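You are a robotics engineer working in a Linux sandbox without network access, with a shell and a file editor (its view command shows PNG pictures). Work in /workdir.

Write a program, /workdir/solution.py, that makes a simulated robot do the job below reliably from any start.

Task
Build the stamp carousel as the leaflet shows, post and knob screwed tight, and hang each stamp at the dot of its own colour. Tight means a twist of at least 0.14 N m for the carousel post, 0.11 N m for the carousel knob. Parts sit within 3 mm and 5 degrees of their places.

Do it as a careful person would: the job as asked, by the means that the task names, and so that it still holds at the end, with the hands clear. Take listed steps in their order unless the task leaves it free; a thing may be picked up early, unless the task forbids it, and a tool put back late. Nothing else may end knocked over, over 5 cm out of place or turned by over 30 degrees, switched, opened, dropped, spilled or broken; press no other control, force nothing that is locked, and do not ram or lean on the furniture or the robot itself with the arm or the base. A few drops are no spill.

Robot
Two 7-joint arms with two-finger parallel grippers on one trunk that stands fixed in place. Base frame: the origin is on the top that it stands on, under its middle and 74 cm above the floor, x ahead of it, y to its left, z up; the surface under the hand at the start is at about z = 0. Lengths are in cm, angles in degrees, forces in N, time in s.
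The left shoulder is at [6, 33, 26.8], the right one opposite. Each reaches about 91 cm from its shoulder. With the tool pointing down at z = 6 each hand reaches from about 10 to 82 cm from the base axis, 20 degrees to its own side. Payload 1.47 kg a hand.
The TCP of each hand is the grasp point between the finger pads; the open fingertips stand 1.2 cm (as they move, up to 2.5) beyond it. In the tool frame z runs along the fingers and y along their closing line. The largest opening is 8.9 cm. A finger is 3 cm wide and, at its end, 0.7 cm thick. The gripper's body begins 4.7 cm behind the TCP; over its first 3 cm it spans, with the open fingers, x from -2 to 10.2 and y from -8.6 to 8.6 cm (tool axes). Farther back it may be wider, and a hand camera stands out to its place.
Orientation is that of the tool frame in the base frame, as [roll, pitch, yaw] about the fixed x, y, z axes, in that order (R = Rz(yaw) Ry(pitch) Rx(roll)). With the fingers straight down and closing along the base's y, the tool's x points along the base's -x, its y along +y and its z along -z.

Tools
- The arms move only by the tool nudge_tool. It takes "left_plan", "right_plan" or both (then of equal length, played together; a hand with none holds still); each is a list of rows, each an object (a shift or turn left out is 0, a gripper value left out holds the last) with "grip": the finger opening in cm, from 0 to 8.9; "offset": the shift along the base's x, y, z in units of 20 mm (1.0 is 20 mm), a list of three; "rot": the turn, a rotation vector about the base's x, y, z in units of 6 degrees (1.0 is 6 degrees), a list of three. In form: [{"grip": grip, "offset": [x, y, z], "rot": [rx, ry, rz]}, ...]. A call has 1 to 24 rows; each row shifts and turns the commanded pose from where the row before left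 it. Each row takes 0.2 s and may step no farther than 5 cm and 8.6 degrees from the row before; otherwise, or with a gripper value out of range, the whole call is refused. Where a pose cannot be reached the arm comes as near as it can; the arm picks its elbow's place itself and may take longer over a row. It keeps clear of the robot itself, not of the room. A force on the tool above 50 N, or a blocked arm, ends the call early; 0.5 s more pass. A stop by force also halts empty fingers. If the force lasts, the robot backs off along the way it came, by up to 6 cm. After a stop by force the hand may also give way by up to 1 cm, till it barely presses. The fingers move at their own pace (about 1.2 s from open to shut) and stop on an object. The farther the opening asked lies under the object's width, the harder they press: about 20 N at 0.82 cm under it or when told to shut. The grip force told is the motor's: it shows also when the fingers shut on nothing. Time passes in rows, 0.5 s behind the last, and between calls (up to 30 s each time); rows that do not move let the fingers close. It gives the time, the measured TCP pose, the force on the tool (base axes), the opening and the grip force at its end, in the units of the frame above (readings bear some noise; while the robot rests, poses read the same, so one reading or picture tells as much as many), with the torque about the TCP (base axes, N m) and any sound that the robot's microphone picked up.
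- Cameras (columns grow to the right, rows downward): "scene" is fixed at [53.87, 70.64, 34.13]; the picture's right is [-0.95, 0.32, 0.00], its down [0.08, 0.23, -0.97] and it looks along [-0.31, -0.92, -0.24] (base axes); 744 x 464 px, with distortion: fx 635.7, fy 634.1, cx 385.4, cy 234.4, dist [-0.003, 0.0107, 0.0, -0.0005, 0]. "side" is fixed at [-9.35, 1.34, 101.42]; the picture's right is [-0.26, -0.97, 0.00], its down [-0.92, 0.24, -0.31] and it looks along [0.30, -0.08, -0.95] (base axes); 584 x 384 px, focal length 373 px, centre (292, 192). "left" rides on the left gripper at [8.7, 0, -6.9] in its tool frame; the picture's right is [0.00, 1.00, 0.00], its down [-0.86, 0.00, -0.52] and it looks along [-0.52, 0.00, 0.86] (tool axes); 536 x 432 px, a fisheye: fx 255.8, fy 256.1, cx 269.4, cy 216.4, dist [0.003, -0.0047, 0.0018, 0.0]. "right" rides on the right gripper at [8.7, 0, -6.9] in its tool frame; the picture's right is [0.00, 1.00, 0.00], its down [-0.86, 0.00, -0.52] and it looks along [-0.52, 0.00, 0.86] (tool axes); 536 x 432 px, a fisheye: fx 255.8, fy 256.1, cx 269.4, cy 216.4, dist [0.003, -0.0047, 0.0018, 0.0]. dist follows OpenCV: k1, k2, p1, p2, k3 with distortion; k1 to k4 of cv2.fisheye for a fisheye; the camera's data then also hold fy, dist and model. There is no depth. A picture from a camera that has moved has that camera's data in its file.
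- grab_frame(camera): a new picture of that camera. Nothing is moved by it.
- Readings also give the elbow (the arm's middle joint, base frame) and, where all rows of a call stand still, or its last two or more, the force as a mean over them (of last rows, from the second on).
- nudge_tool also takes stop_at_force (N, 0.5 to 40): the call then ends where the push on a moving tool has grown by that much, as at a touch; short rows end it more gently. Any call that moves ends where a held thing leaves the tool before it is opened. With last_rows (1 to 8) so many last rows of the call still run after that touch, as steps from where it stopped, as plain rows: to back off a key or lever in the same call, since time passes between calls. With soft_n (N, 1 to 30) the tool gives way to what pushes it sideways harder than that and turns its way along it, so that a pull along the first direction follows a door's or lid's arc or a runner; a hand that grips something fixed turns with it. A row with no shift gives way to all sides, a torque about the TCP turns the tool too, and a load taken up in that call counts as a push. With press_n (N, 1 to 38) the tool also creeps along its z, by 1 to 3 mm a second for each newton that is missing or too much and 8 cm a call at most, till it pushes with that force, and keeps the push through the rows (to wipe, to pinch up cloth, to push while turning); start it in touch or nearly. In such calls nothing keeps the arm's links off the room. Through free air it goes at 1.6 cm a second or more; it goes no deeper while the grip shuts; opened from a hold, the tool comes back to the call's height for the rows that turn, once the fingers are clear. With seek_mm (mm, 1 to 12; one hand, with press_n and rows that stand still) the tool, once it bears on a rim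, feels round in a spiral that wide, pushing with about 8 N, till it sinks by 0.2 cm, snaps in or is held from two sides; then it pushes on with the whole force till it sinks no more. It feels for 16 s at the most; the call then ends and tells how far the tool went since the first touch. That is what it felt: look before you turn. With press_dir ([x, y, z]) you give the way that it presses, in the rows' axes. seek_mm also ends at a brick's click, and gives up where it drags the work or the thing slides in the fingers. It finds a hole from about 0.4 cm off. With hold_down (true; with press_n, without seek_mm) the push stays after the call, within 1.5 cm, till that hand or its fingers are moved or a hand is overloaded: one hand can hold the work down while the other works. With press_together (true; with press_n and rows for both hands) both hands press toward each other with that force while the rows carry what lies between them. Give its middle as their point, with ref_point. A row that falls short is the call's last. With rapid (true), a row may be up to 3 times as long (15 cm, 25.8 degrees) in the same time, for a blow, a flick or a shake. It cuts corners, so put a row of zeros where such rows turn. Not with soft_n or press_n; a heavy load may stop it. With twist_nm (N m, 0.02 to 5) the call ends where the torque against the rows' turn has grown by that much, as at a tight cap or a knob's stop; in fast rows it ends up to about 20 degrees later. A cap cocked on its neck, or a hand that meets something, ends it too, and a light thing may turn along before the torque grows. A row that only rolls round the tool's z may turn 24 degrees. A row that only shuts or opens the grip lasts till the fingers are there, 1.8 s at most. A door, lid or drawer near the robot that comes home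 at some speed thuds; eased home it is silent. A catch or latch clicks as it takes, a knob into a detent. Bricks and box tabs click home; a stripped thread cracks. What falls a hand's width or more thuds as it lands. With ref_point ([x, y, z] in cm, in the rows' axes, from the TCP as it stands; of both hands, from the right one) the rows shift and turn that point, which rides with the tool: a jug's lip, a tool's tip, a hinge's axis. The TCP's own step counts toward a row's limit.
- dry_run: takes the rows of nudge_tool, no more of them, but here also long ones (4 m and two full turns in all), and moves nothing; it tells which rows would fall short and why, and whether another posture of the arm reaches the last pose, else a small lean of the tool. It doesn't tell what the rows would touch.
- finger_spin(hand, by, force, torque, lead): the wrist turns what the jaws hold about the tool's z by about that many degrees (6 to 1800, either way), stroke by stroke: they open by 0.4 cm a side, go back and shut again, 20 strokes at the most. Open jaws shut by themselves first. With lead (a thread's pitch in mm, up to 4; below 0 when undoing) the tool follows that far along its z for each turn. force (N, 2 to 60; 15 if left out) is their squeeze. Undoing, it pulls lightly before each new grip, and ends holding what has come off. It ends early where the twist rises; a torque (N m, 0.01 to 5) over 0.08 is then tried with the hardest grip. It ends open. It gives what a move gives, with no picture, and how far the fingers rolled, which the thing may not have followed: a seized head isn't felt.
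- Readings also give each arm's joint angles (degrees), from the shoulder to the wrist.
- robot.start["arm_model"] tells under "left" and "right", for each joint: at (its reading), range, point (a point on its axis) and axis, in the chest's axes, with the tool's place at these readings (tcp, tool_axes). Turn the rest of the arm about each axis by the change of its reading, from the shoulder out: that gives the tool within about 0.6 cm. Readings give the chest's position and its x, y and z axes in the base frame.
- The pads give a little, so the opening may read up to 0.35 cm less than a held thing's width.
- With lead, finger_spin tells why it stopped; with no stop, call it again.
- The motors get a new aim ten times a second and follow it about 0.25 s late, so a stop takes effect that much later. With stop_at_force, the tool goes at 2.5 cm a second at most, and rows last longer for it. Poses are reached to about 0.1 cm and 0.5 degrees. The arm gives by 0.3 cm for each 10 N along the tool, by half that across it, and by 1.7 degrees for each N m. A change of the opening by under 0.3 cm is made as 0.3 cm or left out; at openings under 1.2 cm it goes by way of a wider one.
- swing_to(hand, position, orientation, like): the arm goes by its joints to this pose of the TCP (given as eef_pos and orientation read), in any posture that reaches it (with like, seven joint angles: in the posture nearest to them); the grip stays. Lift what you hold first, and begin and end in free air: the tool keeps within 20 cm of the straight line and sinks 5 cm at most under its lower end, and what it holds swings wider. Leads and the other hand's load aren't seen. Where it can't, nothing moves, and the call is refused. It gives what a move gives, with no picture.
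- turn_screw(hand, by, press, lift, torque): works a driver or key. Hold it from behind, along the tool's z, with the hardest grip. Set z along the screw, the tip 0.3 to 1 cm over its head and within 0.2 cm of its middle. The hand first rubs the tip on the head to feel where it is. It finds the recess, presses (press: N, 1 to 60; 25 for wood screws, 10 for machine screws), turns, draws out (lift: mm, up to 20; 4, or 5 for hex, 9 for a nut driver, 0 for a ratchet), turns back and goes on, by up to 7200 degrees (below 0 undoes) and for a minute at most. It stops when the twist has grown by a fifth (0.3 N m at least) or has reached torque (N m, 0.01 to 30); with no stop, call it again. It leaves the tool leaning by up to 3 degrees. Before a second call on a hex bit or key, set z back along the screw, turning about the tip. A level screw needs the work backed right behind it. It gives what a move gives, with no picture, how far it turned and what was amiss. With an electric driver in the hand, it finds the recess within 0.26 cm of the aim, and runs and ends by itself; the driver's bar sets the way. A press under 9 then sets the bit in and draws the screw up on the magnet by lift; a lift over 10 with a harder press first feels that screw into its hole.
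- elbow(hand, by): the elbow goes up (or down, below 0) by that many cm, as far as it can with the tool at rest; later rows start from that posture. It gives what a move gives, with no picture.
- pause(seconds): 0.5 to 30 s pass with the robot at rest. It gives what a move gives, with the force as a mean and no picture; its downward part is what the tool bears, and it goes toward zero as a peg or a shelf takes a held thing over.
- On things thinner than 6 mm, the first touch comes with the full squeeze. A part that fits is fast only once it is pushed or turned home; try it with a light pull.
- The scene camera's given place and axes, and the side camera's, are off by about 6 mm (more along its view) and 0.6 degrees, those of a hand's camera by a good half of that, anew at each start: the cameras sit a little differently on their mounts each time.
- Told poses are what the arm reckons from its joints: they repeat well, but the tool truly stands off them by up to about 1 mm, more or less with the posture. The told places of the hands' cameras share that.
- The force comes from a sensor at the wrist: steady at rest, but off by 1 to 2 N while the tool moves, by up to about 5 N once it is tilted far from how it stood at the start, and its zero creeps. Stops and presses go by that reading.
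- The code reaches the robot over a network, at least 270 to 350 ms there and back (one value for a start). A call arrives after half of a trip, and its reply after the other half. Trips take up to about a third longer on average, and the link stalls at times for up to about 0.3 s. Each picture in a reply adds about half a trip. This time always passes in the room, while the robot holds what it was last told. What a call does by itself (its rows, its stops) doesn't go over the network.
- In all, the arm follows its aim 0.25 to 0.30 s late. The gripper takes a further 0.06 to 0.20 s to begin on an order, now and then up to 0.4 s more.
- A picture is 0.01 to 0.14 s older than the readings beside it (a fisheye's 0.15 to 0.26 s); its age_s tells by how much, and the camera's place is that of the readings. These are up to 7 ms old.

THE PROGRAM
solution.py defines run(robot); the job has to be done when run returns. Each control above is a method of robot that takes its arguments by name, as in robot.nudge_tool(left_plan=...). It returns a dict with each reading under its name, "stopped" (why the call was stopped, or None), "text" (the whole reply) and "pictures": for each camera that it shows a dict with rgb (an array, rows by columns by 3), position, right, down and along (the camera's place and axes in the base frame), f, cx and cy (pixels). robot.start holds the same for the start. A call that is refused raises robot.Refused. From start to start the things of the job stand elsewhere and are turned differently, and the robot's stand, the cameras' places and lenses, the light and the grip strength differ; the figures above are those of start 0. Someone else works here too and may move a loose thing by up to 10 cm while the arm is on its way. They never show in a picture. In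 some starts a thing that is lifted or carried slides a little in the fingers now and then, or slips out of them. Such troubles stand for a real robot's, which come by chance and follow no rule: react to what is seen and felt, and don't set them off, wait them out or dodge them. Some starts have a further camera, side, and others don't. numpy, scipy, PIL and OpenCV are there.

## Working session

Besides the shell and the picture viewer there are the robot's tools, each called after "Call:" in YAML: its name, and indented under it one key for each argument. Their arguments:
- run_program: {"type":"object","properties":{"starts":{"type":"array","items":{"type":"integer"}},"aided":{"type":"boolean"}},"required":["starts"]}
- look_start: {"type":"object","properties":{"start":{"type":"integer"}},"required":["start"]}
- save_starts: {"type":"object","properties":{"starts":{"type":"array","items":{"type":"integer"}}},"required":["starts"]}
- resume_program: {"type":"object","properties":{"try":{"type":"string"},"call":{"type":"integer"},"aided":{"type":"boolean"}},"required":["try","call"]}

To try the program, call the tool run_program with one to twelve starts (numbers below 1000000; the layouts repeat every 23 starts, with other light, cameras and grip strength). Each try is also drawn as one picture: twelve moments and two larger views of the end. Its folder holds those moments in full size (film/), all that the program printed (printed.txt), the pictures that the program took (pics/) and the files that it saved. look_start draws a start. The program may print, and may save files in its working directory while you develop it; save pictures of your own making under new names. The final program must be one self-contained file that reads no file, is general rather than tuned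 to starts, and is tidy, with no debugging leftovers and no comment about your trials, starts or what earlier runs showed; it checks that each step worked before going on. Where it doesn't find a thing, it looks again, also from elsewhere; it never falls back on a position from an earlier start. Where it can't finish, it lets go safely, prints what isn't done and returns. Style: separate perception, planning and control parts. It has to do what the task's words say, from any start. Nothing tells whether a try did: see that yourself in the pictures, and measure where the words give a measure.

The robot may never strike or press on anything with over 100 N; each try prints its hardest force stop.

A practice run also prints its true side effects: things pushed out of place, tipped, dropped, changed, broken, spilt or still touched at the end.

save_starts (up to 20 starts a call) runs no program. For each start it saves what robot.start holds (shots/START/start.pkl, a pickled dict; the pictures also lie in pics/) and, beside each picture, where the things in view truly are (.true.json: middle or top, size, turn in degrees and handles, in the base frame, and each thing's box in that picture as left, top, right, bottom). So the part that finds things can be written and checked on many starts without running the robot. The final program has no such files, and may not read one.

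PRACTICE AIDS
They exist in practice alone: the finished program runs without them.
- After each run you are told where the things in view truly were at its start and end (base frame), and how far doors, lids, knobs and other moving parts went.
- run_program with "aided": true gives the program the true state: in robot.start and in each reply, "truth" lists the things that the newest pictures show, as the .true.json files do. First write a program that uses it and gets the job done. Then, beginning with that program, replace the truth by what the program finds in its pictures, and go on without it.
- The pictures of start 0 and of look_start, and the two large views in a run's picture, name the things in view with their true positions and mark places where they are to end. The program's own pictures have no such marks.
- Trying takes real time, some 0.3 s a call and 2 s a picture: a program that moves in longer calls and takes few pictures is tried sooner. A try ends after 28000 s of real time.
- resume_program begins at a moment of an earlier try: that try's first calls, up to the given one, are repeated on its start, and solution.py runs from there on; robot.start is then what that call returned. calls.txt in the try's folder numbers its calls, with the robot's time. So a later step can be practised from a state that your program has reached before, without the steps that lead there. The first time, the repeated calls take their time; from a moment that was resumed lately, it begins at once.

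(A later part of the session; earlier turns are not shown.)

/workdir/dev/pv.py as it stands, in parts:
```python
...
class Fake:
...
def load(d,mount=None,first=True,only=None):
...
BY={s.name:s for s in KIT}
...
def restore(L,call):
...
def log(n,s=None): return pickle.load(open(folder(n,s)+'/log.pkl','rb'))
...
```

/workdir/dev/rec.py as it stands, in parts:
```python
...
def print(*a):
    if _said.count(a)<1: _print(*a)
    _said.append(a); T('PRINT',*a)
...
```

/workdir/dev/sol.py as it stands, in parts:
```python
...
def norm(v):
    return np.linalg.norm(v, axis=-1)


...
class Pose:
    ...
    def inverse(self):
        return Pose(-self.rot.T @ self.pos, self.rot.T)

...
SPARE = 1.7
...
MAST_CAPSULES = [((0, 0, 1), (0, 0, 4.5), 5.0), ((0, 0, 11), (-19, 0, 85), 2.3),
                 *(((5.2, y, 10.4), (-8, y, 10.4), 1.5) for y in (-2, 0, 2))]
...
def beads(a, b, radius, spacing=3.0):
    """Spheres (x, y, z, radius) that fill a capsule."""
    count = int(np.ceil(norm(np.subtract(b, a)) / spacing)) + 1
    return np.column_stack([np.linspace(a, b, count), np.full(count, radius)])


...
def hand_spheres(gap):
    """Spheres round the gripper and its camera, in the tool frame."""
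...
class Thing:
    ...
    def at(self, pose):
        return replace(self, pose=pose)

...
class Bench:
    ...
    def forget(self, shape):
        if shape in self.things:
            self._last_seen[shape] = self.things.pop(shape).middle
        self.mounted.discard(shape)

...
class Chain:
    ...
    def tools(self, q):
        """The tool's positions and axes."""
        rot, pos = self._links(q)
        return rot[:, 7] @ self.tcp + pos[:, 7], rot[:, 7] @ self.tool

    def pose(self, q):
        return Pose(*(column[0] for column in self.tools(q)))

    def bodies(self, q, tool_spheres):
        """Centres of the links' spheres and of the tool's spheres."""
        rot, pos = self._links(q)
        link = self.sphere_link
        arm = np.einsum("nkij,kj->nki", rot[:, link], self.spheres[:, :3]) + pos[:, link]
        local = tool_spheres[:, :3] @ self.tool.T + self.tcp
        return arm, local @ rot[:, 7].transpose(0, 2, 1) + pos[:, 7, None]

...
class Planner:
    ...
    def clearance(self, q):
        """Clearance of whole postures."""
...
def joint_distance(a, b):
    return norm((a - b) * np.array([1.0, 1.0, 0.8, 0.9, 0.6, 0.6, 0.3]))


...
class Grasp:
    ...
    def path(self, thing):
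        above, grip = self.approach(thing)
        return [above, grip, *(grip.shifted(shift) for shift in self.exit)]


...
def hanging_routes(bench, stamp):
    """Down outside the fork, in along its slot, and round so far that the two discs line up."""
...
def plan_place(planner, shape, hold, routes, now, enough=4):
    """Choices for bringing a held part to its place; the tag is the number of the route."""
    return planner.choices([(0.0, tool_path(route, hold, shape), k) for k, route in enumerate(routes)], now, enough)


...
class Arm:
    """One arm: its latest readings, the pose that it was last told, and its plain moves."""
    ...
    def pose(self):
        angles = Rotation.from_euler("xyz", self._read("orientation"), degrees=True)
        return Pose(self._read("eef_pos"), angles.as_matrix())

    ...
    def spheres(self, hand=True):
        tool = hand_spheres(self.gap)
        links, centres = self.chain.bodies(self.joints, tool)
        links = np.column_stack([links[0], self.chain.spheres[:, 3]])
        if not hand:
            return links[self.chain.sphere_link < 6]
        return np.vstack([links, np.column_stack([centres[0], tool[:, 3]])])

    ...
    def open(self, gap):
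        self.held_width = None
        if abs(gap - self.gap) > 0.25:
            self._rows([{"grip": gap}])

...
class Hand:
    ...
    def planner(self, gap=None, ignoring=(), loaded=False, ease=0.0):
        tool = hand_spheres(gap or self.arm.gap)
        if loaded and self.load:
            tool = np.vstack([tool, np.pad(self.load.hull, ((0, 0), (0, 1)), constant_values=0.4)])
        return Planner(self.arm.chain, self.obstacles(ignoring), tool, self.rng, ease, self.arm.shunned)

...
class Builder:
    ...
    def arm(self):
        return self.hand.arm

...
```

```bash
cd /workdir/dev && cat > t_sw3.py <<'EOF'
from pv import *
rows=[]; meta=[]
for d in sorted(glob.glob('/workdir/runs/03[3-9]*')+glob.glob('/workdir/runs/04*')):
    if not os.path.exists(d+'/log.pkl'): continue
    L=pickle.load(open(d+'/log.pkl','rb'))
    if 'arm_model' not in L['start']: continue
    A=Arm(Fake(L['start']),'right'); K=A.chain; link=K.sphere_link; R=K.spheres[:,3]; F=np.vstack([beads(*c_,2.0) for c_ in MAST_CAPSULES])
    for i,(n,k,c) in enumerate(L['calls'],1):
        if n=='swing_to' and k['hand']=='right' and 'left the' not in (c.get('stopped') or ''):
            a,b=A.joints,np.array(k['like']); bad=2 if 'refused' in c else 0; T=hand_spheres(A.gap)
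            if not bad: bad=int(norm(K.bodies(np.array(c['right_joint angles']),T)[0]-K.bodies(b,T)[0]).max()>3)
            Q=np.linspace(a,b,12); arm,tool=K.bodies(Q,T)
            def D(p,r,q,s): return (norm(p[:,:,None]-q[:,None])-r[:,None]-s).min()
            g=lambda m:(arm[:,m],R[m]); P,Rr=K.tools(Q); e=P[-1]-P[0]; t=((P-P[0])@e/(e@e+1e-9)).clip(0,1)
            rows.append([bad,D(*g(link<=2),tool,T[:,3]),D(*g(link<=2),*g(link>=5)),D(*g(link>=2),F[None,:,:3],F[:,3]),D(tool,T[:,3],F[None,:,:3],F[:,3]),
               norm(P-P[0]-t[:,None]*e).max(),min(P[0,2],P[-1,2])-P[:,2].min(),norm(e),joint_distance(a,b),*np.abs(a-b),Q[:,3].max()]); meta.append((d.split('/')[-1],i))
        if 'right_joint angles' in c: A.reading=c
X=np.array(rows); pickle.dump((X,meta),open('/tmp/sw.pkl','wb'))
np.set_printoptions(precision=0,formatter={'float':lambda v:'%5.1f'%v if abs(v)<20 else '%5.0f'%v})
print('bad h-02 56-02 mast h-mast bow sag len jd  dq1..7 q4'); G=X[X[:,0]==0]; print(len(G))
for p in (0,1,50,90,99,100): print('%18s'%p,np.percentile(G,p,axis=0))
for x,m in zip(X,meta):
    if x[0]: print('%13s %4d'%m,x)
EOF
python3 t_sw3.py
```

```text
bad h-02 56-02 mast h-mast bow sag len jd  dq1..7 q4
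11389
                 0 [  0.0   2.0   2.7   0.5   1.0   0.0   0.0   0.0   0.1   0.0   0.0   0.0   0.0   0.0   0.0   0.0    51]
                 1 [  0.0   4.0   4.8   4.7   3.5   0.0   0.0   0.9   4.6   0.1   0.2   0.1   0.2   0.1   0.1   0.3    97]
                50 [  0.0  15.7  12.9  18.8    26   0.7   0.0  10.6    35   9.1  11.7   9.2  10.7   9.1   7.3    39   148]
                90 [  0.0    28  18.9    21    41   3.6   0.0    27    75    37    34    32    29    30    23   130   165]
                99 [  0.0    38    23    27    57   7.4   0.8    40   114    78    61    66    51    56    42   265   171]
               100 [  0.0    43    26    33    70   9.9   2.5    53   199   146    97   128   101   106    93   306   173]
  033_start11  343 [  2.0   3.7   8.5    29    29   0.9   0.0  14.1    94    63   0.3   8.2    27  15.3    38   200   166]
  033_start11  344 [  1.0   5.3  12.0    30    29   0.2   0.0   6.6    47    31   0.2   4.1  13.4   7.6  18.8   100   153]
  033_start11  345 [  2.0   3.7   8.5    29    28   0.4   0.0   7.6    53    37   1.8   7.3  13.9  10.4    21   104   166]
  033_start11  346 [  1.0   4.6  10.2    32    28   0.1   0.0   3.5    26  18.7   0.9   3.7   7.0   5.2  10.4    52   159]
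  033_start11  347 [  2.0   3.7   8.5    29    29   0.2   0.0   4.1    34    26   3.1   8.2   7.4   9.3  12.5    57   166]
  033_start11  348 [  1.0   5.3   9.1    31    29   0.0   0.0   1.8  16.8  12.8   1.6   4.1   3.7   4.6   6.3    29   163]
  033_start11  349 [  2.0   3.7   8.5    29    31   0.1   0.0   2.3    25  20.0   3.8   9.0   4.2   9.4   8.6    34   166]
  033_start11  350 [  1.0   2.7   7.9    31    31   0.0   0.0   2.3  15.6  11.8   1.5   2.4   3.8   3.1   6.3    28   166]
  033_start15  492 [  2.0   4.5   8.8  18.6  18.2   7.1   0.0    26   106  19.7   0.1    79  15.2  10.7   8.4   271   158]
  033_start22  250 [  1.0   6.3   7.4   6.7    28   1.3   0.0  16.4   127    75    22    86    68    41    41    59   168]
  033_start22  277 [  2.0   5.3   6.6  14.5  14.1   3.8   0.0  19.0    90    50    43    52    30   1.9   3.4   113   160]
  034_start26  231 [  2.0   3.9   9.4   6.5    38   9.0   0.0    34    72    47  10.5    54  12.6    47   4.7    28   166]
  034_start31   62 [  2.0  13.0  16.6    23    30   1.6   0.0   8.1    58    29    33    44   3.3    21   2.1   0.9   138]
  034_start32  565 [  1.0   4.7   9.7   6.0   6.9   4.9   0.0    29    59  15.3    25    34    27    41    38    44   166]
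  034_start35  219 [  1.0   7.7   7.4   6.7   5.9   0.3   0.0   6.0  16.9   1.5   6.4  14.6   3.8  13.4   7.4  10.7   172]
  034_start35  350 [  2.0   8.3   7.2   7.4    34   5.7   0.0    26   103  17.5   1.8    55    53   4.6  16.4   258   166]
  034_start35  372 [  2.0    20  13.3   7.0   4.4   5.9   1.0    24    85    44    26    69  17.3   5.3    45    86   134]
  034_start36  498 [  2.0   6.1  10.0  19.5    27   2.2   0.0    24    94  13.0    27   5.0    44    27  16.2   259   160]
  034_start37  320 [  1.0  15.7  13.6    20  13.3   2.3   0.0  19.7    66   3.5    33    27   5.2    32    20   157   154]
  034_start37  352 [  1.0  10.5   8.1   6.6   3.3   7.8   0.0    43   118   100    49  19.4    27    36  19.8   1.7   169]
  035_start38  504 [  2.0   4.4   8.6  18.0  18.2   7.7   0.0    29   102    31   1.2    70   9.7  18.1  19.3   259   158]
  035_start41  295 [  2.0   3.1   7.0   3.9  18.5   7.3   0.0    33   102    25  16.0    50    59    41    28   213   166]
  035_start42  373 [  1.0   7.5   8.7    20  13.7   0.9   0.0  12.1    39    26   4.1  12.9   1.6   3.4   5.0    88   162]
  035_start42  376 [  1.0   6.0   8.4    32    28   0.7   0.0  10.5    27  11.2   9.6    20   5.9  16.7  17.8  16.2   160]
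  035_start42  584 [  2.0   7.8  14.4    20    33   2.4   0.0  13.9    56   9.7    47    29  10.9    21  13.7  13.5   147]
  035_start42  585 [  2.0   7.8  14.4    20    33   0.7   0.0   7.4    28   4.9    23  14.4   5.5  10.5   6.8   6.8   147]
  035_start44  432 [  1.0  14.9   6.6    25    54   4.6   0.0   1.7    94   4.6    86    27    28    24    24   8.8   153]
  039_start60  309 [  1.0   9.6   8.1   6.7   3.6   7.8   0.0    42   114    98    47  17.4    27    34  17.6  11.6   169]
  039_start61  486 [  2.0   4.2   8.2  17.8  18.4   7.0   0.0    26   106    24   6.4    76  16.1  12.5   5.8   273   158]
  042_start65  595 [  2.0  11.8  14.8  19.6    39   1.3   0.0   9.2    45    20  19.6    34  14.2  12.1  18.7    47   146]
  042_start66  306 [  2.0  12.8  12.8  16.1   3.8   2.2   0.0  12.9    67    34    46   9.3   6.7    51  18.1    23   132]
  042_start72  309 [  2.0  14.1  13.4  17.6   6.3   5.1   1.2    27    68    22    25    69   0.0   3.4    27    39   129]
  042_start72  310 [  2.0  17.2  13.4  17.6   6.3   1.4   1.2  15.7    34  10.9  12.6    35   0.0   1.7  13.5  19.4   129]
  043_start73  231 [  2.0   6.0   6.3  10.9  18.8   1.8   0.8  12.8    89    53   5.5  10.2   0.7    29   9.2   228   168]
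  043_start73  418 [  1.0   5.9   8.5    20  12.1   1.7   0.0  15.4    61    48   8.9    26   6.1  19.6  18.5    79   169]
  043_start76  340 [  1.0   8.9   9.5    28  19.4   0.4   0.0   5.6    59    45   4.4  19.4   5.5    26   8.3   100   162]
  043_start77   44 [  2.0    27  18.4    21    40   3.4   0.2  17.3    62    26    22    54   8.6    21  11.0    76   130]
  043_start78  333 [  2.0   5.8   8.7   8.0  18.2   9.4   1.3    36   190   136    90   105    49   0.5  14.2    39   155]
  043_start79  351 [  2.0  15.4   6.8   5.8   4.4   1.8   0.0  18.9    97  14.0    49  14.8  18.0   8.2    26   260   155]
  043_start80  201 [  2.0   6.0  14.7   2.7   4.5   4.7   0.0    29    65    32  16.8    62  19.2    24   7.1   8.0   133]
  043_start80  339 [  1.0   4.9   8.6   4.6   4.9   3.0   0.3    23   107   105   3.5   6.8   5.5  11.2    31  19.2   166]
  043_start80  346 [  1.0   3.5   7.2   5.6   6.6   2.4   0.0    28    44   5.3   9.0   5.3    45  16.7  18.1   2.4   168]
  043_start80  348 [  2.0   6.7  17.3    20    22   1.7   0.0  10.5    44  11.5    27    29   3.1    35   4.4    21   133]
  043_start81  221 [  2.0    20  16.9    20    41   4.3   0.0    26    77    43    34    43    29    21   0.5    99   137]
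  043_start82  501 [  2.0   5.8  10.3  19.7    27   1.8   0.0  20.0    79   8.5  14.3  11.8    34    26  16.7   224   160]
 047_start103  262 [  2.0  16.7  12.2    25    35   2.5   0.4    24    36   3.8  10.0    37   2.1  18.5  16.3    29   136]
 047_start111  241 [  1.0  16.6  14.0    26    24   0.8   0.0  16.0    27   7.8   5.3   1.3    21   6.0  10.1    50   153]
 047_start111  688 [  1.0   8.5  10.0    20    22   3.9   0.0    26    64    29  14.7   7.4    36  16.5    49   110   165]
  047_start89  218 [  2.0   8.0  17.3  18.1    47   3.0   0.0    21    46  16.7    34    27   7.4  15.8  12.2   4.9   136]
  047_start89  430 [  2.0  19.0  12.5   6.4   3.4   1.0   0.0    21    80    55  14.1    36  15.2    27  19.1   142   133]
  047_start89  717 [  1.0   7.9   9.0    30    25   0.2   0.0   3.8    33    21  16.2  12.7  11.7   6.3   5.1    46   165]
  047_start89  747 [  1.0  11.2  12.4    32    34   0.5   0.0  10.3  19.0   2.0   8.4  16.5   2.2  10.4  13.4   8.1   146]
  047_start89  831 [  1.0   7.9   8.9    31    25   0.1   0.0   5.5    31    24  11.2   9.1  13.2   3.3   8.2    25   165]
  047_start93  205 [  2.0  10.2   6.5   5.4   4.7   2.6   0.0  18.8    94   1.0    66   0.9    38    25   0.9   181   158]
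  047_start96  267 [  2.0   5.6   9.1   9.1   8.9   3.8   0.0    26   109    74  14.4  18.5   5.7  19.7   2.8   255   163]
```

```bash
cd /workdir/dev && cat > t_116.py <<'EOF'
from pv import *
L=log(47,93)
for i in range(204,209): n,k,c=L['calls'][i-1]; print(i,n,np.round(k.get('like',0)),np.round(k.get('position',0),1),c.get('right_joint angles'))
b=restore(L,200); h=b.hand; P=BY['purple stamp']; t=b.bench.things[P]; b.bench.forget(P)
arm=b.arm; arm.reading=L['calls'][202-1][2]; h._load=t.at(arm.pose.inverse()@t.pose); arm.held_width=2.3
arm.reading=dict(L['calls'][204-1][2]); arm.reading['right_joint angles']=[24.9, -55.9, 55.2, 157.6, 25.1, 70.9, 95.5]
for q in (arm.joints,np.array([34.7, -59.4, 51.8, 161.4, 28.9, 58.5, 51.4])):
  pl=h.planner(arm.gap+SPARE,ease=.4); ch=plan_place(pl,P,h.load.pose,hanging_routes(b.bench,P),q)
  print('clear',h.planner(loaded=True).clearance(q))
  for c,post,_ in ch[:1]:
    for k in range(3):
        way=h.planner(loaded=True).way(q,post); print(round(c,1),[(np.round(w),np.round(arm.chain.pose(w).pos)) for w in way])
X,meta=pickle.load(open('/tmp/sw.pkl','rb'))
for x,m in zip(X,meta):
    if x[0]==2 and m[0][:2]=='04':
        L=pickle.load(open('/workdir/runs/'+m[0]+'/log.pkl','rb')); a=next(c for _,_,c in L['calls'][m[1]-2::-1] if 'right_joint angles' in c)['right_joint angles']
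        print(m,np.round(a).astype(int),np.round(L['calls'][m[1]-1][1]['like']).astype(int),x[1:5].round(1))
EOF
python3 t_116.py
```

```text
204 nudge_tool 0 0 [24.9, -56.4, 55.4, 157.6, 25.4, 70.8, 93.8]
205 swing_to [ 24.  10.  54. 119.   0.  70. -88.] [13.1  8.1 16.4] None
206 swing_to [ 24. -23.  55. 138.  13.  70.   3.] [11.7 -1.5 17.1] [25.5, -22.5, 53.9, 138.4, 12.2, 70.2, 3.8]
207 swing_to [ 24.  10.  54. 119.   0.  70. -88.] [13.1  8.1 16.4] [25.5, 9.7, 52.7, 119.2, 1.0, 69.9, -88.2]
208 swing_to [   8.   17.   53.  114.   -3.   73. -147.] [26.4  5.  16.2] [7.7, 17.1, 53.5, 113.5, -3.4, 73.6, -146.6]
clear [1.29]
1.8 [(array([ 13., -31.,  57., 140.,  24.,  78., -77.]), array([13., -4., 17.])), (array([   6.,   18.,   55.,  114.,   -4.,   73., -146.]), array([26.,  5., 16.]))]
1.8 [(array([   8.,   13.,   56.,  118.,    1.,   71., -144.]), array([22.,  5., 16.])), (array([   6.,   18.,   55.,  114.,   -4.,   73., -146.]), array([26.,  5., 16.]))]
1.8 [(array([ 17., -36.,  60., 142.,  17.,  71.,  70.]), array([14., -4., 18.])), (array([   6.,   18.,   55.,  114.,   -4.,   73., -146.]), array([26.,  5., 16.]))]
clear [-2.88]
1.8 [(array([   8.,   10.,   60.,  117.,   -4.,   73., -108.]), array([22.,  6., 18.])), (array([   5.,   18.,   56.,  114.,   -4.,   73., -145.]), array([26.,  5., 16.]))]
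1.8 [(array([ 20.,  -3.,  54., 128.,   8.,  68., -84.]), array([14.,  4., 17.])), (array([   5.,   18.,   56.,  114.,   -4.,   73., -145.]), array([26.,  5., 16.]))]
1.8 [(array([ 15., -16.,  54., 133.,  11.,  70., -71.]), array([17.,  1., 18.])), (array([   5.,   18.,   56.,  114.,   -4.,   73., -145.]), array([26.,  5., 16.]))]
('042_start65', 595) [  63   25 -104  146   20   82  103] [ 43   6 -70 132   8 100  56] [11.8 14.8 19.6 39.1]
('042_start66', 306) [ -21   34   94  132  -10   85 -135] [ -54  -11   85  126   41  103 -112] [12.8 12.8 16.1  3.8]
('042_start72', 309) [-47   2 117 129  12  67  36] [-25 -23  48 129  16  94  74] [14.1 13.4 17.6  6.3]
('042_start72', 310) [-47   2 117 129  12  67  36] [-36 -11  82 129  14  81  55] [17.2 13.4 17.6  6.3]
('043_start73', 231) [ 22 -60  34 167  13  80 119] [ -31  -55   24  168   42   71 -109] [ 6.   6.3 10.9 18.8]
('043_start77', 44) [ 67   4 -52 130  -6  62  -6] [  93   26 -106  121   15   73   70] [27.4 18.4 21.  39.7]
('043_start78', 333) [124  33 -64 106  34  63 104] [-12 -57  41 155  34  77 143] [ 5.8  8.7  8.  18.2]
('043_start79', 351) [ 34  -2  45 137  20  27 139] [  20  -51   60  155   29   54 -121] [15.4  6.8  5.8  4.4]
('043_start80', 201) [-44 -20  48 133   6 109  43] [-12  -3 110 114 -18 116  35] [ 6.  14.7  2.7  4.5]
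('043_start80', 348) [106   0 -72 130   6 117  22] [  94   28 -101  133   41  112   42] [ 6.7 17.3 20.  21.8]
('043_start81', 221) [ 84  30 -92 137  17  76 -64] [  41   -4  -50  107   -4   76 -163] [20.1 16.9 20.  40.5]
('043_start82', 501) [  2 -32  20 160  -7  86 154] [ -6 -18   9 126  18 103 -70] [ 5.8 10.3 19.7 27.4]
('047_start103', 262) [-87  -3 114 134 -38  62 -60] [-83 -13  77 136 -19  78 -31] [16.7 12.2 24.9 35. ]
('047_start89', 218) [  53   40 -113  136  -10  108  -11] [ 70   6 -86 129 -26  96  -6] [ 8.  17.3 18.1 46.7]
('047_start89', 430) [-19 -15 100 133   2  71 -59] [-74 -30 136 118 -25  90  84] [19.  12.5  6.4  3.4]
('047_start93', 205) [ 25 -56  55 158  25  71  94] [ 24  10  54 119   0  70 -88] [10.2  6.5  5.4  4.7]
('047_start96', 267) [ 47 -41  35 157  15  78 152] [ -27  -55   16  163   34   76 -103] [5.6 9.1 9.1 8.9]
```

```bash
cd /workdir/dev && cat > t_sw4.py <<'EOF'
from pv import *
rows=[]
for d in sorted(glob.glob('/workdir/runs/03[3-9]*')+glob.glob('/workdir/runs/04*')):
    if not os.path.exists(d+'/log.pkl'): continue
    L=pickle.load(open(d+'/log.pkl','rb')); C=L['calls']
    for i in range(1,len(C)):
        (n0,k0,c0),(n,k,c)=C[i-1],C[i]
        if n==n0=='swing_to' and k['hand']==k0['hand']=='right' and 'clock' in c and 'clock' in c0:
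            a,b=np.array(c0['right_joint angles']),np.array(c['right_joint angles'])
            rows.append((c['clock']-c0['clock'],np.abs(a-b),norm(np.array(c['right_eef_pos'])-c0['right_eef_pos']),d.split('/')[-1],i+1,a,b))
T=np.array([r[0] for r in rows]); D=np.array([r[1] for r in rows]); E=np.array([r[2] for r in rows])
from scipy.optimize import least_squares
f=lambda p: p[0]+np.maximum(np.maximum((D*p[1:8]).max(1),E*p[8]),p[9])
p=least_squares(lambda p:f(p)-T,np.r_[.8,np.full(7,.02),.04,.3],loss='soft_l1',f_scale=.1).x; print(p[0],1/p[1:9],p[9]); r=T-f(p); print(len(T),np.percentile(r,[0,1,50,99,100]))
for j in np.argsort(-r)[:8]: print(round(r[j],2),*rows[j][3:])
for n,s,i in ((47,111,688),(35,44,432),(33,22,250),(34,37,320)):
    L=log(n,s); a=next(c for _,_,c in L['calls'][i-2::-1] if 'right_joint angles' in c)['right_joint angles']
    print(n,s,np.round(a),np.round(L['calls'][i-1][1]['like']),np.round(L['calls'][i-1][2]['right_joint angles']))
EOF
python3 t_sw4.py
```

```text
1.1080081990849018 [49.94 50.27 50.73 48.67 51.11 52.3  51.75 41.53] 0.01756795576704851
3849 [-0.57 -0.18 -0.01  0.85  1.34]
1.34 047_start103 361 [ 104.4  -21.  -118.    96.8  -31.9  125.7  -49.5] [ 111.1   54.8 -159.   166.6   32.6   82.1   41.2]
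1.15 034_start31 43 [ 70.   10.5 -43.5 119.5  -4.4  68.4   3.4] [  90.5   28.8 -105.2  120.6   17.2   73.7   67.8]
0.97 042_start72 567 [ 43.2 -29.4 -29.7 145.6  30.4  80.6 -34.4] [-17.1 -18.7 -19.7 149.1  86.3  85.   39. ]
0.97 042_start72 629 [-15.8 -29.4 -10.6 140.9  27.8 100.7 -39.3] [  0.1 -48.3  25.7 146.   24.1  78.6 -76.8]
0.95 043_start81 335 [ 75.3  44.2 -94.4 138.3  14.   91.  -24.2] [ 60.6  20.9 -46.7 111.9  -8.6  82.2 -46.1]
0.94 039_start61 107 [-53.9   5.6 -32.1 127.5  21.8  89.   28.2] [-47.3   7.2 -25.3 130.9  31.9  82.5  25.8]
0.94 047_start95 928 [  4.3 -17.5 -16.  139.5  -7.1  61.    7.6] [-23.2 -14.4 -20.3 151.1 -11.5  52.1 -16.8]
0.94 035_start43 96 [ -0.8  -6.1 -17.6 127.4   8.9  78.4  25.3] [  5.   11.7 -27.7 124.9  26.8  87.5  19. ]
47 111 [  41.  -62.    1.  165.  -14.   71. -109.] [ 13. -76.   8. 129.   3. 120.   1.] [ 42. -72.   6. 129.  -3. 120.  26.]
35 44 [-143.   35.   39.  125.   27.   90. -150.] [-138.  -51.   65.  153.   51.   66. -141.] [-134.  -45.   63.  154.   46.   61. -138.]
33 22 [ 76.  32. -53. 101.  -5. 104. 107.] [ 152.   54. -139.  168.   37.   63.  167.] [ 142.   62. -130.  167.   46.   70.  159.]
34 37 [ 89. -22. -28. 149. -13.  51. -23.] [ 85. -55. -55. 154. -45.  71. 133.] [ 80. -50. -52. 155. -41.  68. 130.]
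```

```bash
cd /workdir && cmp solution.py dev/solution_048.py && wc -l src/*.py && cat src/52_world.py
```

```text
   110 src/00_head.py
   124 src/08_solids.py
   202 src/10_kit.py
    75 src/12_robot.py
    90 src/20_camera.py
    81 src/22_room.py
   122 src/24_fit.py
    23 src/26_calib.py
   315 src/28_find.py
   159 src/30_bench.py
    85 src/50_kin.py
   218 src/52_world.py
   176 src/54_grasp.py
   154 src/60_arm.py
   158 src/62_hand.py
   457 src/70_job.py
  2549 total
class Obstacles:
    """Distances from points to the room, to the rest of the robot and to what stands on the table."""
    TALLEST, UNSEEN = 21.0, 19.0

    def __init__(self, bench, robot, ignoring=()):
        self.room, self.clutter = bench.room, bench.clutter
        self.barrels = barrels_of(bench.others(*ignoring))
        self.spheres = robot

    def to_room(self, points):
        return self.room.distance(points)

    def to_robot(self, points):
        return sphere_distance(points, self.spheres)

    def to_things(self, points):
        """Before the table has been surveyed, all space near it counts as taken."""
        if not self.clutter:
            return points[..., 2] - self.UNSEEN
        distance = points[..., 2] - self.TALLEST
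        low = distance < 9.0
        distance[low] = np.minimum(barrel_distance(points[low], self.barrels), self.clutter.distance(points[low]) - 0.5)
        return distance


def sphere_distance(points, spheres):
    """Distance from each point to the nearest of the spheres."""
    distances = cdist(points.reshape(-1, 3), spheres[:, :3])
    distances -= spheres[:, 3]
    return distances.min(1).reshape(points.shape[:-1])


class Planner:
    """Finds postures and ways for one arm among given obstacles.

    All clearances are counted beyond the margins below, so zero is just acceptable. The margins
    are eased by a share for a move that was already planned once and may now be a little different.
    Poses near the shunned ones, where the hand has failed before, are not offered again.
    """
    ROOM_MARGIN = 1.5
    ROBOT_MARGIN = 0.8
    THING_MARGIN = 0.3
    OWN_MARGIN = 2.4
    JOINT_MARGIN = 7.0
    KEEP_OUT = keep_out()

    def __init__(self, chain, obstacles, tool_spheres, rng, ease, shunned):
        self.chain, self.obstacles, self.tool, self.rng = chain, obstacles, tool_spheres, rng
        self.strictness, self.shunned = 1.0 - ease, shunned

    def _outer_clearance(self, centres, radii):
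        return (np.minimum.reduce([self.obstacles.to_things(centres) - self.THING_MARGIN * self.strictness,
                                   self.obstacles.to_room(centres) - self.ROOM_MARGIN * self.strictness,
                                   self.obstacles.to_robot(centres) - self.ROBOT_MARGIN * self.strictness])
                - radii).min(-1)

    def _over_table(self, centres):
        """The fingers may come right down to the table; the rest of the hand keeps off it."""
        radii = self.tool[:, 3]
        return (centres[..., 2] - radii + np.where(radii < 0.6, 1.5, -0.5)).min(-1)

    def tool_clearance(self, poses):
        """Clearance of the hand alone on straight moves through the poses, which needs no posture."""
        centres = np.array([pose(self.tool[:, :3]) for pose, _ in walk(poses)])
        own = (sphere_distance(centres, self.KEEP_OUT) - self.tool[:, 3]).min()
        return min(own, self._outer_clearance(centres, self.tool[:, 3]).min(), self._over_table(centres).min())

    def clearance(self, q):
        """Clearance of whole postures."""
        link, radii = self.chain.sphere_link, self.chain.spheres[:, 3]
        arm, tool = self.chain.bodies(q, self.tool)
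        moving = link >= 2
        result = np.minimum.reduce([
            self._outer_clearance(arm[:, moving], radii[moving]), (arm[..., 2] - radii)[:, moving].min(1) - 1.0,
            self._outer_clearance(tool, self.tool[:, 3]), (tool[..., 2] - self.tool[:, 3]).min(1) + 0.3])
        margins = np.where(link <= 2, self.OWN_MARGIN, self.ROBOT_MARGIN)
        for near, far, far_radii in ((link <= 4, tool, self.tool[:, 3]),
                                     (link <= 2, arm[:, link >= 5], radii[link >= 5])):
            a = arm[:, near]
            squared = ((a ** 2).sum(-1)[:, :, None] + (far ** 2).sum(-1)[:, None]
                       - 2 * a @ far.transpose(0, 2, 1))
            apart = np.sqrt(squared.clip(0)) - (radii + margins)[near, None] - far_radii
            result = np.minimum(result, apart.min((1, 2)))
        return result

    def postures(self, poses, now, count=48):
        """Postures for poses[0] from which the tool can go straight on through the other poses.

        Returns (cost, posture) pairs, the best first.
        """
        q = np.vstack([now, self.chain.seeds(poses[0].pos, count, self.rng)])
        first, good = self.chain.solve(q, poses[0].pos, poses[0].rot)
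        least_slack = self.JOINT_MARGIN * self.strictness
        first = first[good & (self.chain.slack(first) > least_slack)]
        q, room, slack = first, np.full(len(first), 5.0), self.chain.slack(first)
        strain = np.zeros(len(first))
        for pose, length in walk(poses):
            if not len(q):
                return []
            before = q
            q, good = self.chain.solve(q, pose.pos, pose.rot, rounds=6)
            room = np.minimum(room, self.clearance(q))
            slack = np.minimum(slack, self.chain.slack(q))
            strain = np.maximum(strain, np.abs(q - before).max(1) / max(length, 1.0))
            good &= (room > 0) & (slack > least_slack) & (strain * self.strictness < 9.0)
            first, q, room, slack, strain = (a[good] for a in (first, q, room, slack, strain))
        if not len(q):
            return []
        elbow = self.chain.bodies(first, self.tool)[0][:, self.chain.sphere_link >= 2]
        radii = self.chain.spheres[self.chain.sphere_link >= 2, 3]
        elbow_room = (np.minimum(self.obstacles.to_room(elbow), self.obstacles.to_robot(elbow)) - radii).min(1)
        cost = (joint_distance(first, now) / 150 + (6 - elbow_room).clip(0) / 2 + (25 - slack).clip(0) / 12
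                + (2 - room).clip(0) / 2 + strain / 6 + (np.abs(first[:, 1]) - 55).clip(0) / 20
                + (np.abs(first[:, 4]) - 80).clip(0) / 60 + (20 - first[:, 5]).clip(0, 20) / 15)
        return [(cost[i], first[i]) for i in np.argsort(cost)]

    def roomiest(self, start, goals, now):
        """The first goal that the tool can go straight to from the present posture, else the least cramped one.

        Returns it with its clearance; the tight place that the tool sets out from isn't counted.
        """
        def room(goal):
            q, least = now, self.tool_clearance([start.toward(goal, 0.3), goal])
            for pose, _ in walk([start.toward(goal, 0.3), goal]):
                q, good = self.chain.solve(q, pose.pos, pose.rot, rounds=8)
                least = min(least, self.clearance(q)[0], self.chain.slack(q)[0] / 10 - 0.4) if good[0] else -9.0
            return least

        return max(((goal, room(goal)) for goal in goals), key=lambda pair: min(pair[1], 0))

    def choices(self, options, now, enough=4):
        """Turn options (cost, poses, tag) into choices (cost, posture, tag), the best first."""
        weighed, found = [], []
        for cost, poses, tag in options:
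            room = self.tool_clearance(poses)
            if room > 0 and all(pose_distance(pose, bad) > 3.0 for pose in poses for bad in self.shunned):
                turning = norm(rotvec(poses[0].rot @ self.chain.pose(now).rot.T))
                weighed.append((cost + max(1.5 - room, 0) + turning / 500, cost, poses, tag))
        for weight, cost, poses, tag in sorted(weighed, key=lambda option: option[0]):
            found += [(cost + effort, posture, tag) for effort, posture in self.postures(poses, now)[:2]]
            if len(found) >= 2 * enough and min(choice[0] for choice in found) < weight + 4.0:
                break
        return sorted(found, key=lambda choice: choice[0])

    def _leg_is_clear(self, a, b, least):
        """Whether a swing keeps its distance; near its ends it needs no more than they have."""
        count = int(joint_distance(a, b) / 2.0) + 3
        q = np.linspace(a, b, count)
        clear = self.clearance(q)
        travelled = np.linspace(0, joint_distance(a, b), count)
        wanted = np.minimum.reduce([np.full(count, least), clear[0] - 0.2 + travelled / 12,
                                    clear[-1] - 0.2 + travelled[::-1] / 12])
        return bool((clear >= wanted).all())

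    def _stopovers(self, start, goal, least, count):
        """Postures straight above start and goal, and round those between them with the tool to any side."""
        rng, tries = self.rng, 5 * count
        seeds = start + rng.uniform(-0.4, 1.4, (tries, 1)).clip(0, 1) * (goal - start)
        spread = rng.uniform(0.2, 1.0, (tries, 1))
        shifts = spread * rng.uniform((-24, -24, -4), (24, 24, 26), (tries, 3))
        seeds[:8], spread[:8], shifts[:8] = [start, goal] * 4, 0, np.repeat([4, 8, 14, 22], 2)[:, None] * UP
        seeds[:, 6] += rng.normal(0, 50, tries) * spread[:, 0] ** 2
        pos, rot = self.chain.tools(seeds)
        q, good = self.chain.solve(seeds + spread * rng.normal(0, 20, seeds.shape), pos + shifts, rot, 10)
        q = q[good & (self.chain.slack(q) > self.JOINT_MARGIN) & (np.abs(q[:, (1, 5)]) > (3, 12)).all(1)]
        return q[self.clearance(q) > least + 0.3][:count] if len(q) else q

    def way(self, start, goal):
        """Postures to swing through from start to goal, or None. Roomy, short and low ways are preferred."""
        return self._way(start, goal, 2.0, 80) or self._way(start, goal, 1.0, 140)

    def _way(self, start, goal, least, count):
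        if self._leg_is_clear(start, goal, least):
            return self._legs(start, goal)
        nodes = np.vstack([start, goal, self._stopovers(start, goal, least, count)])
        heights = self.chain.tools(nodes)[0][:, 2]
        costs = joint_distance(nodes[:, None], nodes) + heights[:, None] + heights
        is_clear = functools.cache(lambda i, j: self._leg_is_clear(nodes[i], nodes[j], least))
        for _ in range(4 * count):
            route, following = [0], dijkstra(costs, indices=1, return_predecessors=True)[1]
            if following[0] < 0:
                break
            while route[-1] != 1:
                route.append(following[route[-1]])
            legs = list(zip(route, route[1:]))
            blocked = next((leg for leg in legs if not is_clear(*leg)), None)
            if not blocked:
                return [stop for i, j in legs for stop in self._legs(nodes[i], nodes[j])]
            costs[blocked] = costs[blocked[::-1]] = np.inf
            costs[list(blocked)] += 15
        return None

    def _legs(self, a, b):
        """Cut a swing into legs on which the tool stays near the straight line."""
        path = np.array([self.chain.pose(q).pos for q in np.linspace(a, b, 9)])
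        bow = norm(path - np.linspace(path[0], path[-1], 9)).max()
        sag = min(path[0, 2], path[-1, 2]) - path[:, 2].min()
        if bow < 10 and sag < 2:
            return [b]
        return self._legs(a, (a + b) / 2) + self._legs((a + b) / 2, b)


def joint_distance(a, b):
    return norm((a - b) * np.array([1.0, 1.0, 0.8, 0.9, 0.6, 0.6, 0.3]))


def pose_distance(a, b):
    """Length of a straight move, with six degrees counted as one centimetre."""
    return max(norm(a.pos - b.pos), norm(rotvec(a.rot @ b.rot.T)) / 6)


def walk(poses, spacing=2.5):
    """Closely spaced poses along straight moves, each with the length of its step."""
    yield poses[0], 0.0
    for a, b in zip(poses, poses[1:]):
        count = max(1, int(np.ceil(pose_distance(a, b) / spacing)))
        for i in range(1, count + 1):
            yield a.toward(b, i / count), pose_distance(a, b) / count
```

```bash
cd /workdir && cat src/60_arm.py && cat src/50_kin.py
```

```text
# =============================================================================
# Control
# =============================================================================

class Dropped(Trouble):
    """The held part left the fingers."""


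class Refusal(Trouble):
    """The robot would not do what was asked, and did not move."""


class Arm:
    """One arm: its latest readings, the pose that it was last told, and its plain moves."""
    ROW_SHIFT, ROW_TURN, MOST_ROWS = 2.0, 6.0, 24
    SPIN = 140

    def __init__(self, robot, side):
        self.robot, self.side, self.reading = robot, side, robot.start
        self.chain = Chain(robot.start["arm_model"][side], np.array(robot.start["chest position"], float))
        self.aim = self.pose
        self.held_width, self.shunned = None, []

    def _read(self, name):
        return np.array(self.reading[f"{self.side}_{name}"], float)

    @property
    def pose(self):
        angles = Rotation.from_euler("xyz", self._read("orientation"), degrees=True)
        return Pose(self._read("eef_pos"), angles.as_matrix())

    @property
    def joints(self):
        return self._read("joint angles")

    @property
    def gap(self):
        return round(float(self._read("finger_gap")), 1)

    @property
    def force(self):
        return self._read("contact_force")

    @property
    def moment(self):
        return self._read("moment")

    def spheres(self, hand=True):
        tool = hand_spheres(self.gap)
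        links, centres = self.chain.bodies(self.joints, tool)
        links = np.column_stack([links[0], self.chain.spheres[:, 3]])
        if not hand:
            return links[self.chain.sphere_link < 6]
        return np.vstack([links, np.column_stack([centres[0], tool[:, 3]])])

    def _call(self, control, **arguments):
        """Run one control and return why it stopped, or an empty string."""
        try:
            self.reading = getattr(self.robot, control)(**arguments)
        except self.robot.Refused as refusal:
            raise Refusal(f"the robot refused a call of {control}") from refusal
        stopped = self.reading["stopped"] or ""
        if self.held_width and (self.gap < self.held_width - 0.6 or "left the tool" in stopped):
            self.held_width, self.aim = None, self.pose
            raise Dropped("the part slipped out of the fingers")
        return stopped

    def _rows(self, rows, **options):
        return self._call("nudge_tool", **{f"{self.side}_plan": rows}, **options)

    def swing(self, posture, splits=3):
        """Go to the posture by the joints and tell whether the robot would; a refused swing is cut in two."""
        start, goal = self.joints, self.chain.pose(posture)
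        try:
            stopped = self._call("swing_to", hand=self.side, position=goal.pos.tolist(),
                                 orientation=goal.angles, like=posture.tolist())
        except Refusal:
            return splits > 0 and self.swing((start + posture) / 2, splits - 1) and self.swing(posture, splits - 1)
        self.aim = self.pose if stopped else goal
        if stopped and "left the tool" not in stopped:
            raise Trouble(f"a swing ended early: {stopped}")
        return not stopped or self.swing(posture, splits)

    def move(self, goal, step=1.5, touch=None):
        """Go straight to the goal. With touch, stop at that force and tell whether it was felt."""
        start = self.aim
        shift, rotation = goal.pos - start.pos, rotvec(goal.rot @ start.rot.T)
        count = int(max(1, np.ceil(norm(shift) / step), np.ceil(norm(rotation) / self.ROW_TURN)))
        if count > self.MOST_ROWS:
            return self.move(start.toward(goal, 0.5), step, touch) or self.move(goal, step, touch)
        row = {"offset": (shift / count / self.ROW_SHIFT).tolist(), "rot": (rotation / count / self.ROW_TURN).tolist()}
        stopped = self._rows([row] * count, **({"stop_at_force": touch} if touch else {}))
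        self.aim = self.pose if stopped else goal
        if "left the tool" in stopped:
            return self.move(goal, step, touch)
        if "as was asked" in stopped:
            self.aim = start.toward(goal, np.clip((self.pose.pos - start.pos) @ shift / (shift @ shift + 1e-9), 0, 1))
        elif stopped or pose_distance(self.pose, goal) > 1.0:
            self.aim = self.pose
            self.shunned += [] if "passed its limit" in stopped else [goal]
            raise Trouble(f"a move ended early: {stopped or 'it fell short'}")
        return bool(stopped)

    def settle(self, goal, tolerance=0.05):
        """Go to the goal, and take out what is left between it and the tool's pose."""
        self.move(goal)
        for _ in range(2):
            if norm(goal.pos - self.pose.pos) > tolerance:
                self.move(self.aim.shifted(goal.pos - self.pose.pos))

    def seek(self, force):
        """Press down, feeling round for a hole, till the held part sinks no more."""
        self._rows([{}] * 2, press_n=force, press_dir=[0, 0, -1], seek_mm=3)
        self.aim = self.pose

    def spin(self, lead, torque):
        """Wind the open, upright hand back and screw down what stands between its fingers by one stroke.

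        The stroke keeps to the middle of the wrist's range, so that the rest of the arm stays calm.
        Tells whether the part came to its seat, and whether at that torque.
        """
        halfway = turn(UP, (self.joints[6] + self.SPIN / 2) / 2)
        for _ in range(2):
            self.move(self.aim.turned(halfway, self.aim.pos))
        stopped = self._call("finger_spin", hand=self.side, by=self.SPIN, lead=lead, torque=torque)
        self.aim = self.pose
        return bool(stopped) or self.reading["fingers rolled"] < self.SPIN / 7, "rose to the torque" in stopped

    def open(self, gap):
        self.held_width = None
        if abs(gap - self.gap) > 0.25:
            self._rows([{"grip": gap}])

    def unload(self, gap, axis):
        """Open the fingers, and return the clockwise twist that they gave about the upright through a point.

        It is felt as the change on letting go, since the wrist's sensor is steady only while the tool rests.
        """
        self.rest()
        moment, force = self.moment, self.force
        self.open(gap)
        self.rest()
        return (moment - self.moment + np.cross((self.pose.pos - axis) / 100, force - self.force))[2]

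    def shut(self):
        """Shut the fingers and return the width of what they hold."""
        self._rows([{"grip": 0.0}])
        return self.gap

    def frame(self):
        return self.robot.grab_frame(camera=self.side)["pictures"][self.side]

    def rest(self, seconds=0.5):
        self._call("pause", seconds=seconds)
# =============================================================================
# Planning
# =============================================================================

class Chain:
    """Kinematics of one arm; every method works on many postures at once."""
    # The share of the joints' ranges in which the elbow is up and the wrist is not turned over.
    EASY_RANGES = [(-180, 180), (-84, 84), (-180, 180), (0, 180), (-135, 135), (-50, 150), (-180, 180)]

    def __init__(self, model, chest):
        points, axes = np.array(model["point"], float), unit(model["axis"])
        tcp, tool = np.array(model["tcp"], float), np.array(model["tool_axes"], float)
        for i, reading in enumerate(model["at"]):
            back = turn(axes[i], -reading)
            points[i + 1:] = (points[i + 1:] - points[i]) @ back.T + points[i]
            axes[i + 1:] = axes[i + 1:] @ back.T
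            tcp, tool = back @ (tcp - points[i]) + points[i], tool @ back.T
        self.points, self.axes, self.tcp = points + chest, axes, tcp + chest
        self.tool = Rotation.from_matrix(tool.T).as_matrix()
        self.low, self.high = np.clip(np.transpose(model["range"]), *np.transpose(self.EASY_RANGES))
        self.shoulder = self.points[0]
        self._skew = np.array([np.cross(np.eye(3), axis) for axis in axes])
        mirror = np.array([1, np.sign(self.shoulder[1]), 1])
        parts = [(link, beads(self.shoulder + mirror * a, self.shoulder + mirror * b, radius))
                 for link, a, b, radius in LINK_CAPSULES]
        self.sphere_link = np.concatenate([[link] * len(s) for link, s in parts])
        self.spheres = np.vstack([s for _, s in parts])

    def _links(self, q):
        q = np.radians(np.atleast_2d(q))
        rot, pos = np.empty((len(q), 8, 3, 3)), np.zeros((len(q), 8, 3))
        rot[:, 0] = np.eye(3)
        for i, k in enumerate(self._skew):
            a = q[:, i, None, None]
            rot[:, i + 1] = rot[:, i] @ (np.eye(3) + np.sin(a) * k + (1 - np.cos(a)) * (k @ k))
            pos[:, i + 1] = pos[:, i] + (rot[:, i] - rot[:, i + 1]) @ self.points[i]
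        return rot, pos

    def tools(self, q):
        """The tool's positions and axes."""
        rot, pos = self._links(q)
        return rot[:, 7] @ self.tcp + pos[:, 7], rot[:, 7] @ self.tool

    def pose(self, q):
        return Pose(*(column[0] for column in self.tools(q)))

    def bodies(self, q, tool_spheres):
        """Centres of the links' spheres and of the tool's spheres."""
        rot, pos = self._links(q)
        link = self.sphere_link
        arm = np.einsum("nkij,kj->nki", rot[:, link], self.spheres[:, :3]) + pos[:, link]
        local = tool_spheres[:, :3] @ self.tool.T + self.tcp
        return arm, local @ rot[:, 7].transpose(0, 2, 1) + pos[:, 7, None]

    def solve(self, q, pos, rot, rounds=24):
        """Postures near q that put the tool at (pos, rot), and which of them truly do."""
        q, lever = np.array(np.atleast_2d(q), float), 20.0
        for left in range(rounds, -1, -1):
            link_rot, link_pos = self._links(q)
            tcp = link_rot[:, 7] @ self.tcp + link_pos[:, 7]
            off = rot @ (link_rot[:, 7] @ self.tool).transpose(0, 2, 1)
            twist = Rotation.from_matrix(off).as_rotvec()
            error = np.hstack([pos - tcp, lever * twist])
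            if left == 0 or norm(error).max() < 0.01:
                break
            axes = np.einsum("nkij,kj->nki", link_rot[:, :7], self.axes)
            pivots = np.einsum("nkij,kj->nki", link_rot[:, :7], self.points) + link_pos[:, :7]
            jac = np.concatenate([np.cross(axes, tcp[:, None] - pivots), lever * axes], 2)
            gram = jac.transpose(0, 2, 1) @ jac + 0.5 * np.eye(6)
            step = (jac @ np.linalg.solve(gram, error[..., None]))[..., 0]
            step *= np.minimum(1, 0.6 / np.abs(step).max(1, keepdims=True).clip(1e-9))
            q = wrap(q + np.degrees(step))
        return q, norm(error) < 0.05

    def slack(self, q):
        """Degrees between each posture and the nearest end of a joint's range."""
        return np.minimum(q - self.low, self.high - q).min(-1)

    def seeds(self, target, count, rng):
        """Varied elbow-up postures that face the target."""
        sign = self.axes[0, 2]
        bearing = azimuth(target - self.shoulder)
        swivel = rng.uniform(-110, 110, count)
        others = rng.uniform((-45, 70, -50, 15, -180), (45, 160, 50, 80, 180), (count, 5))
        return wrap(np.column_stack([sign * bearing + swivel, others[:, 0], -swivel, others[:, 1:]]))
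```

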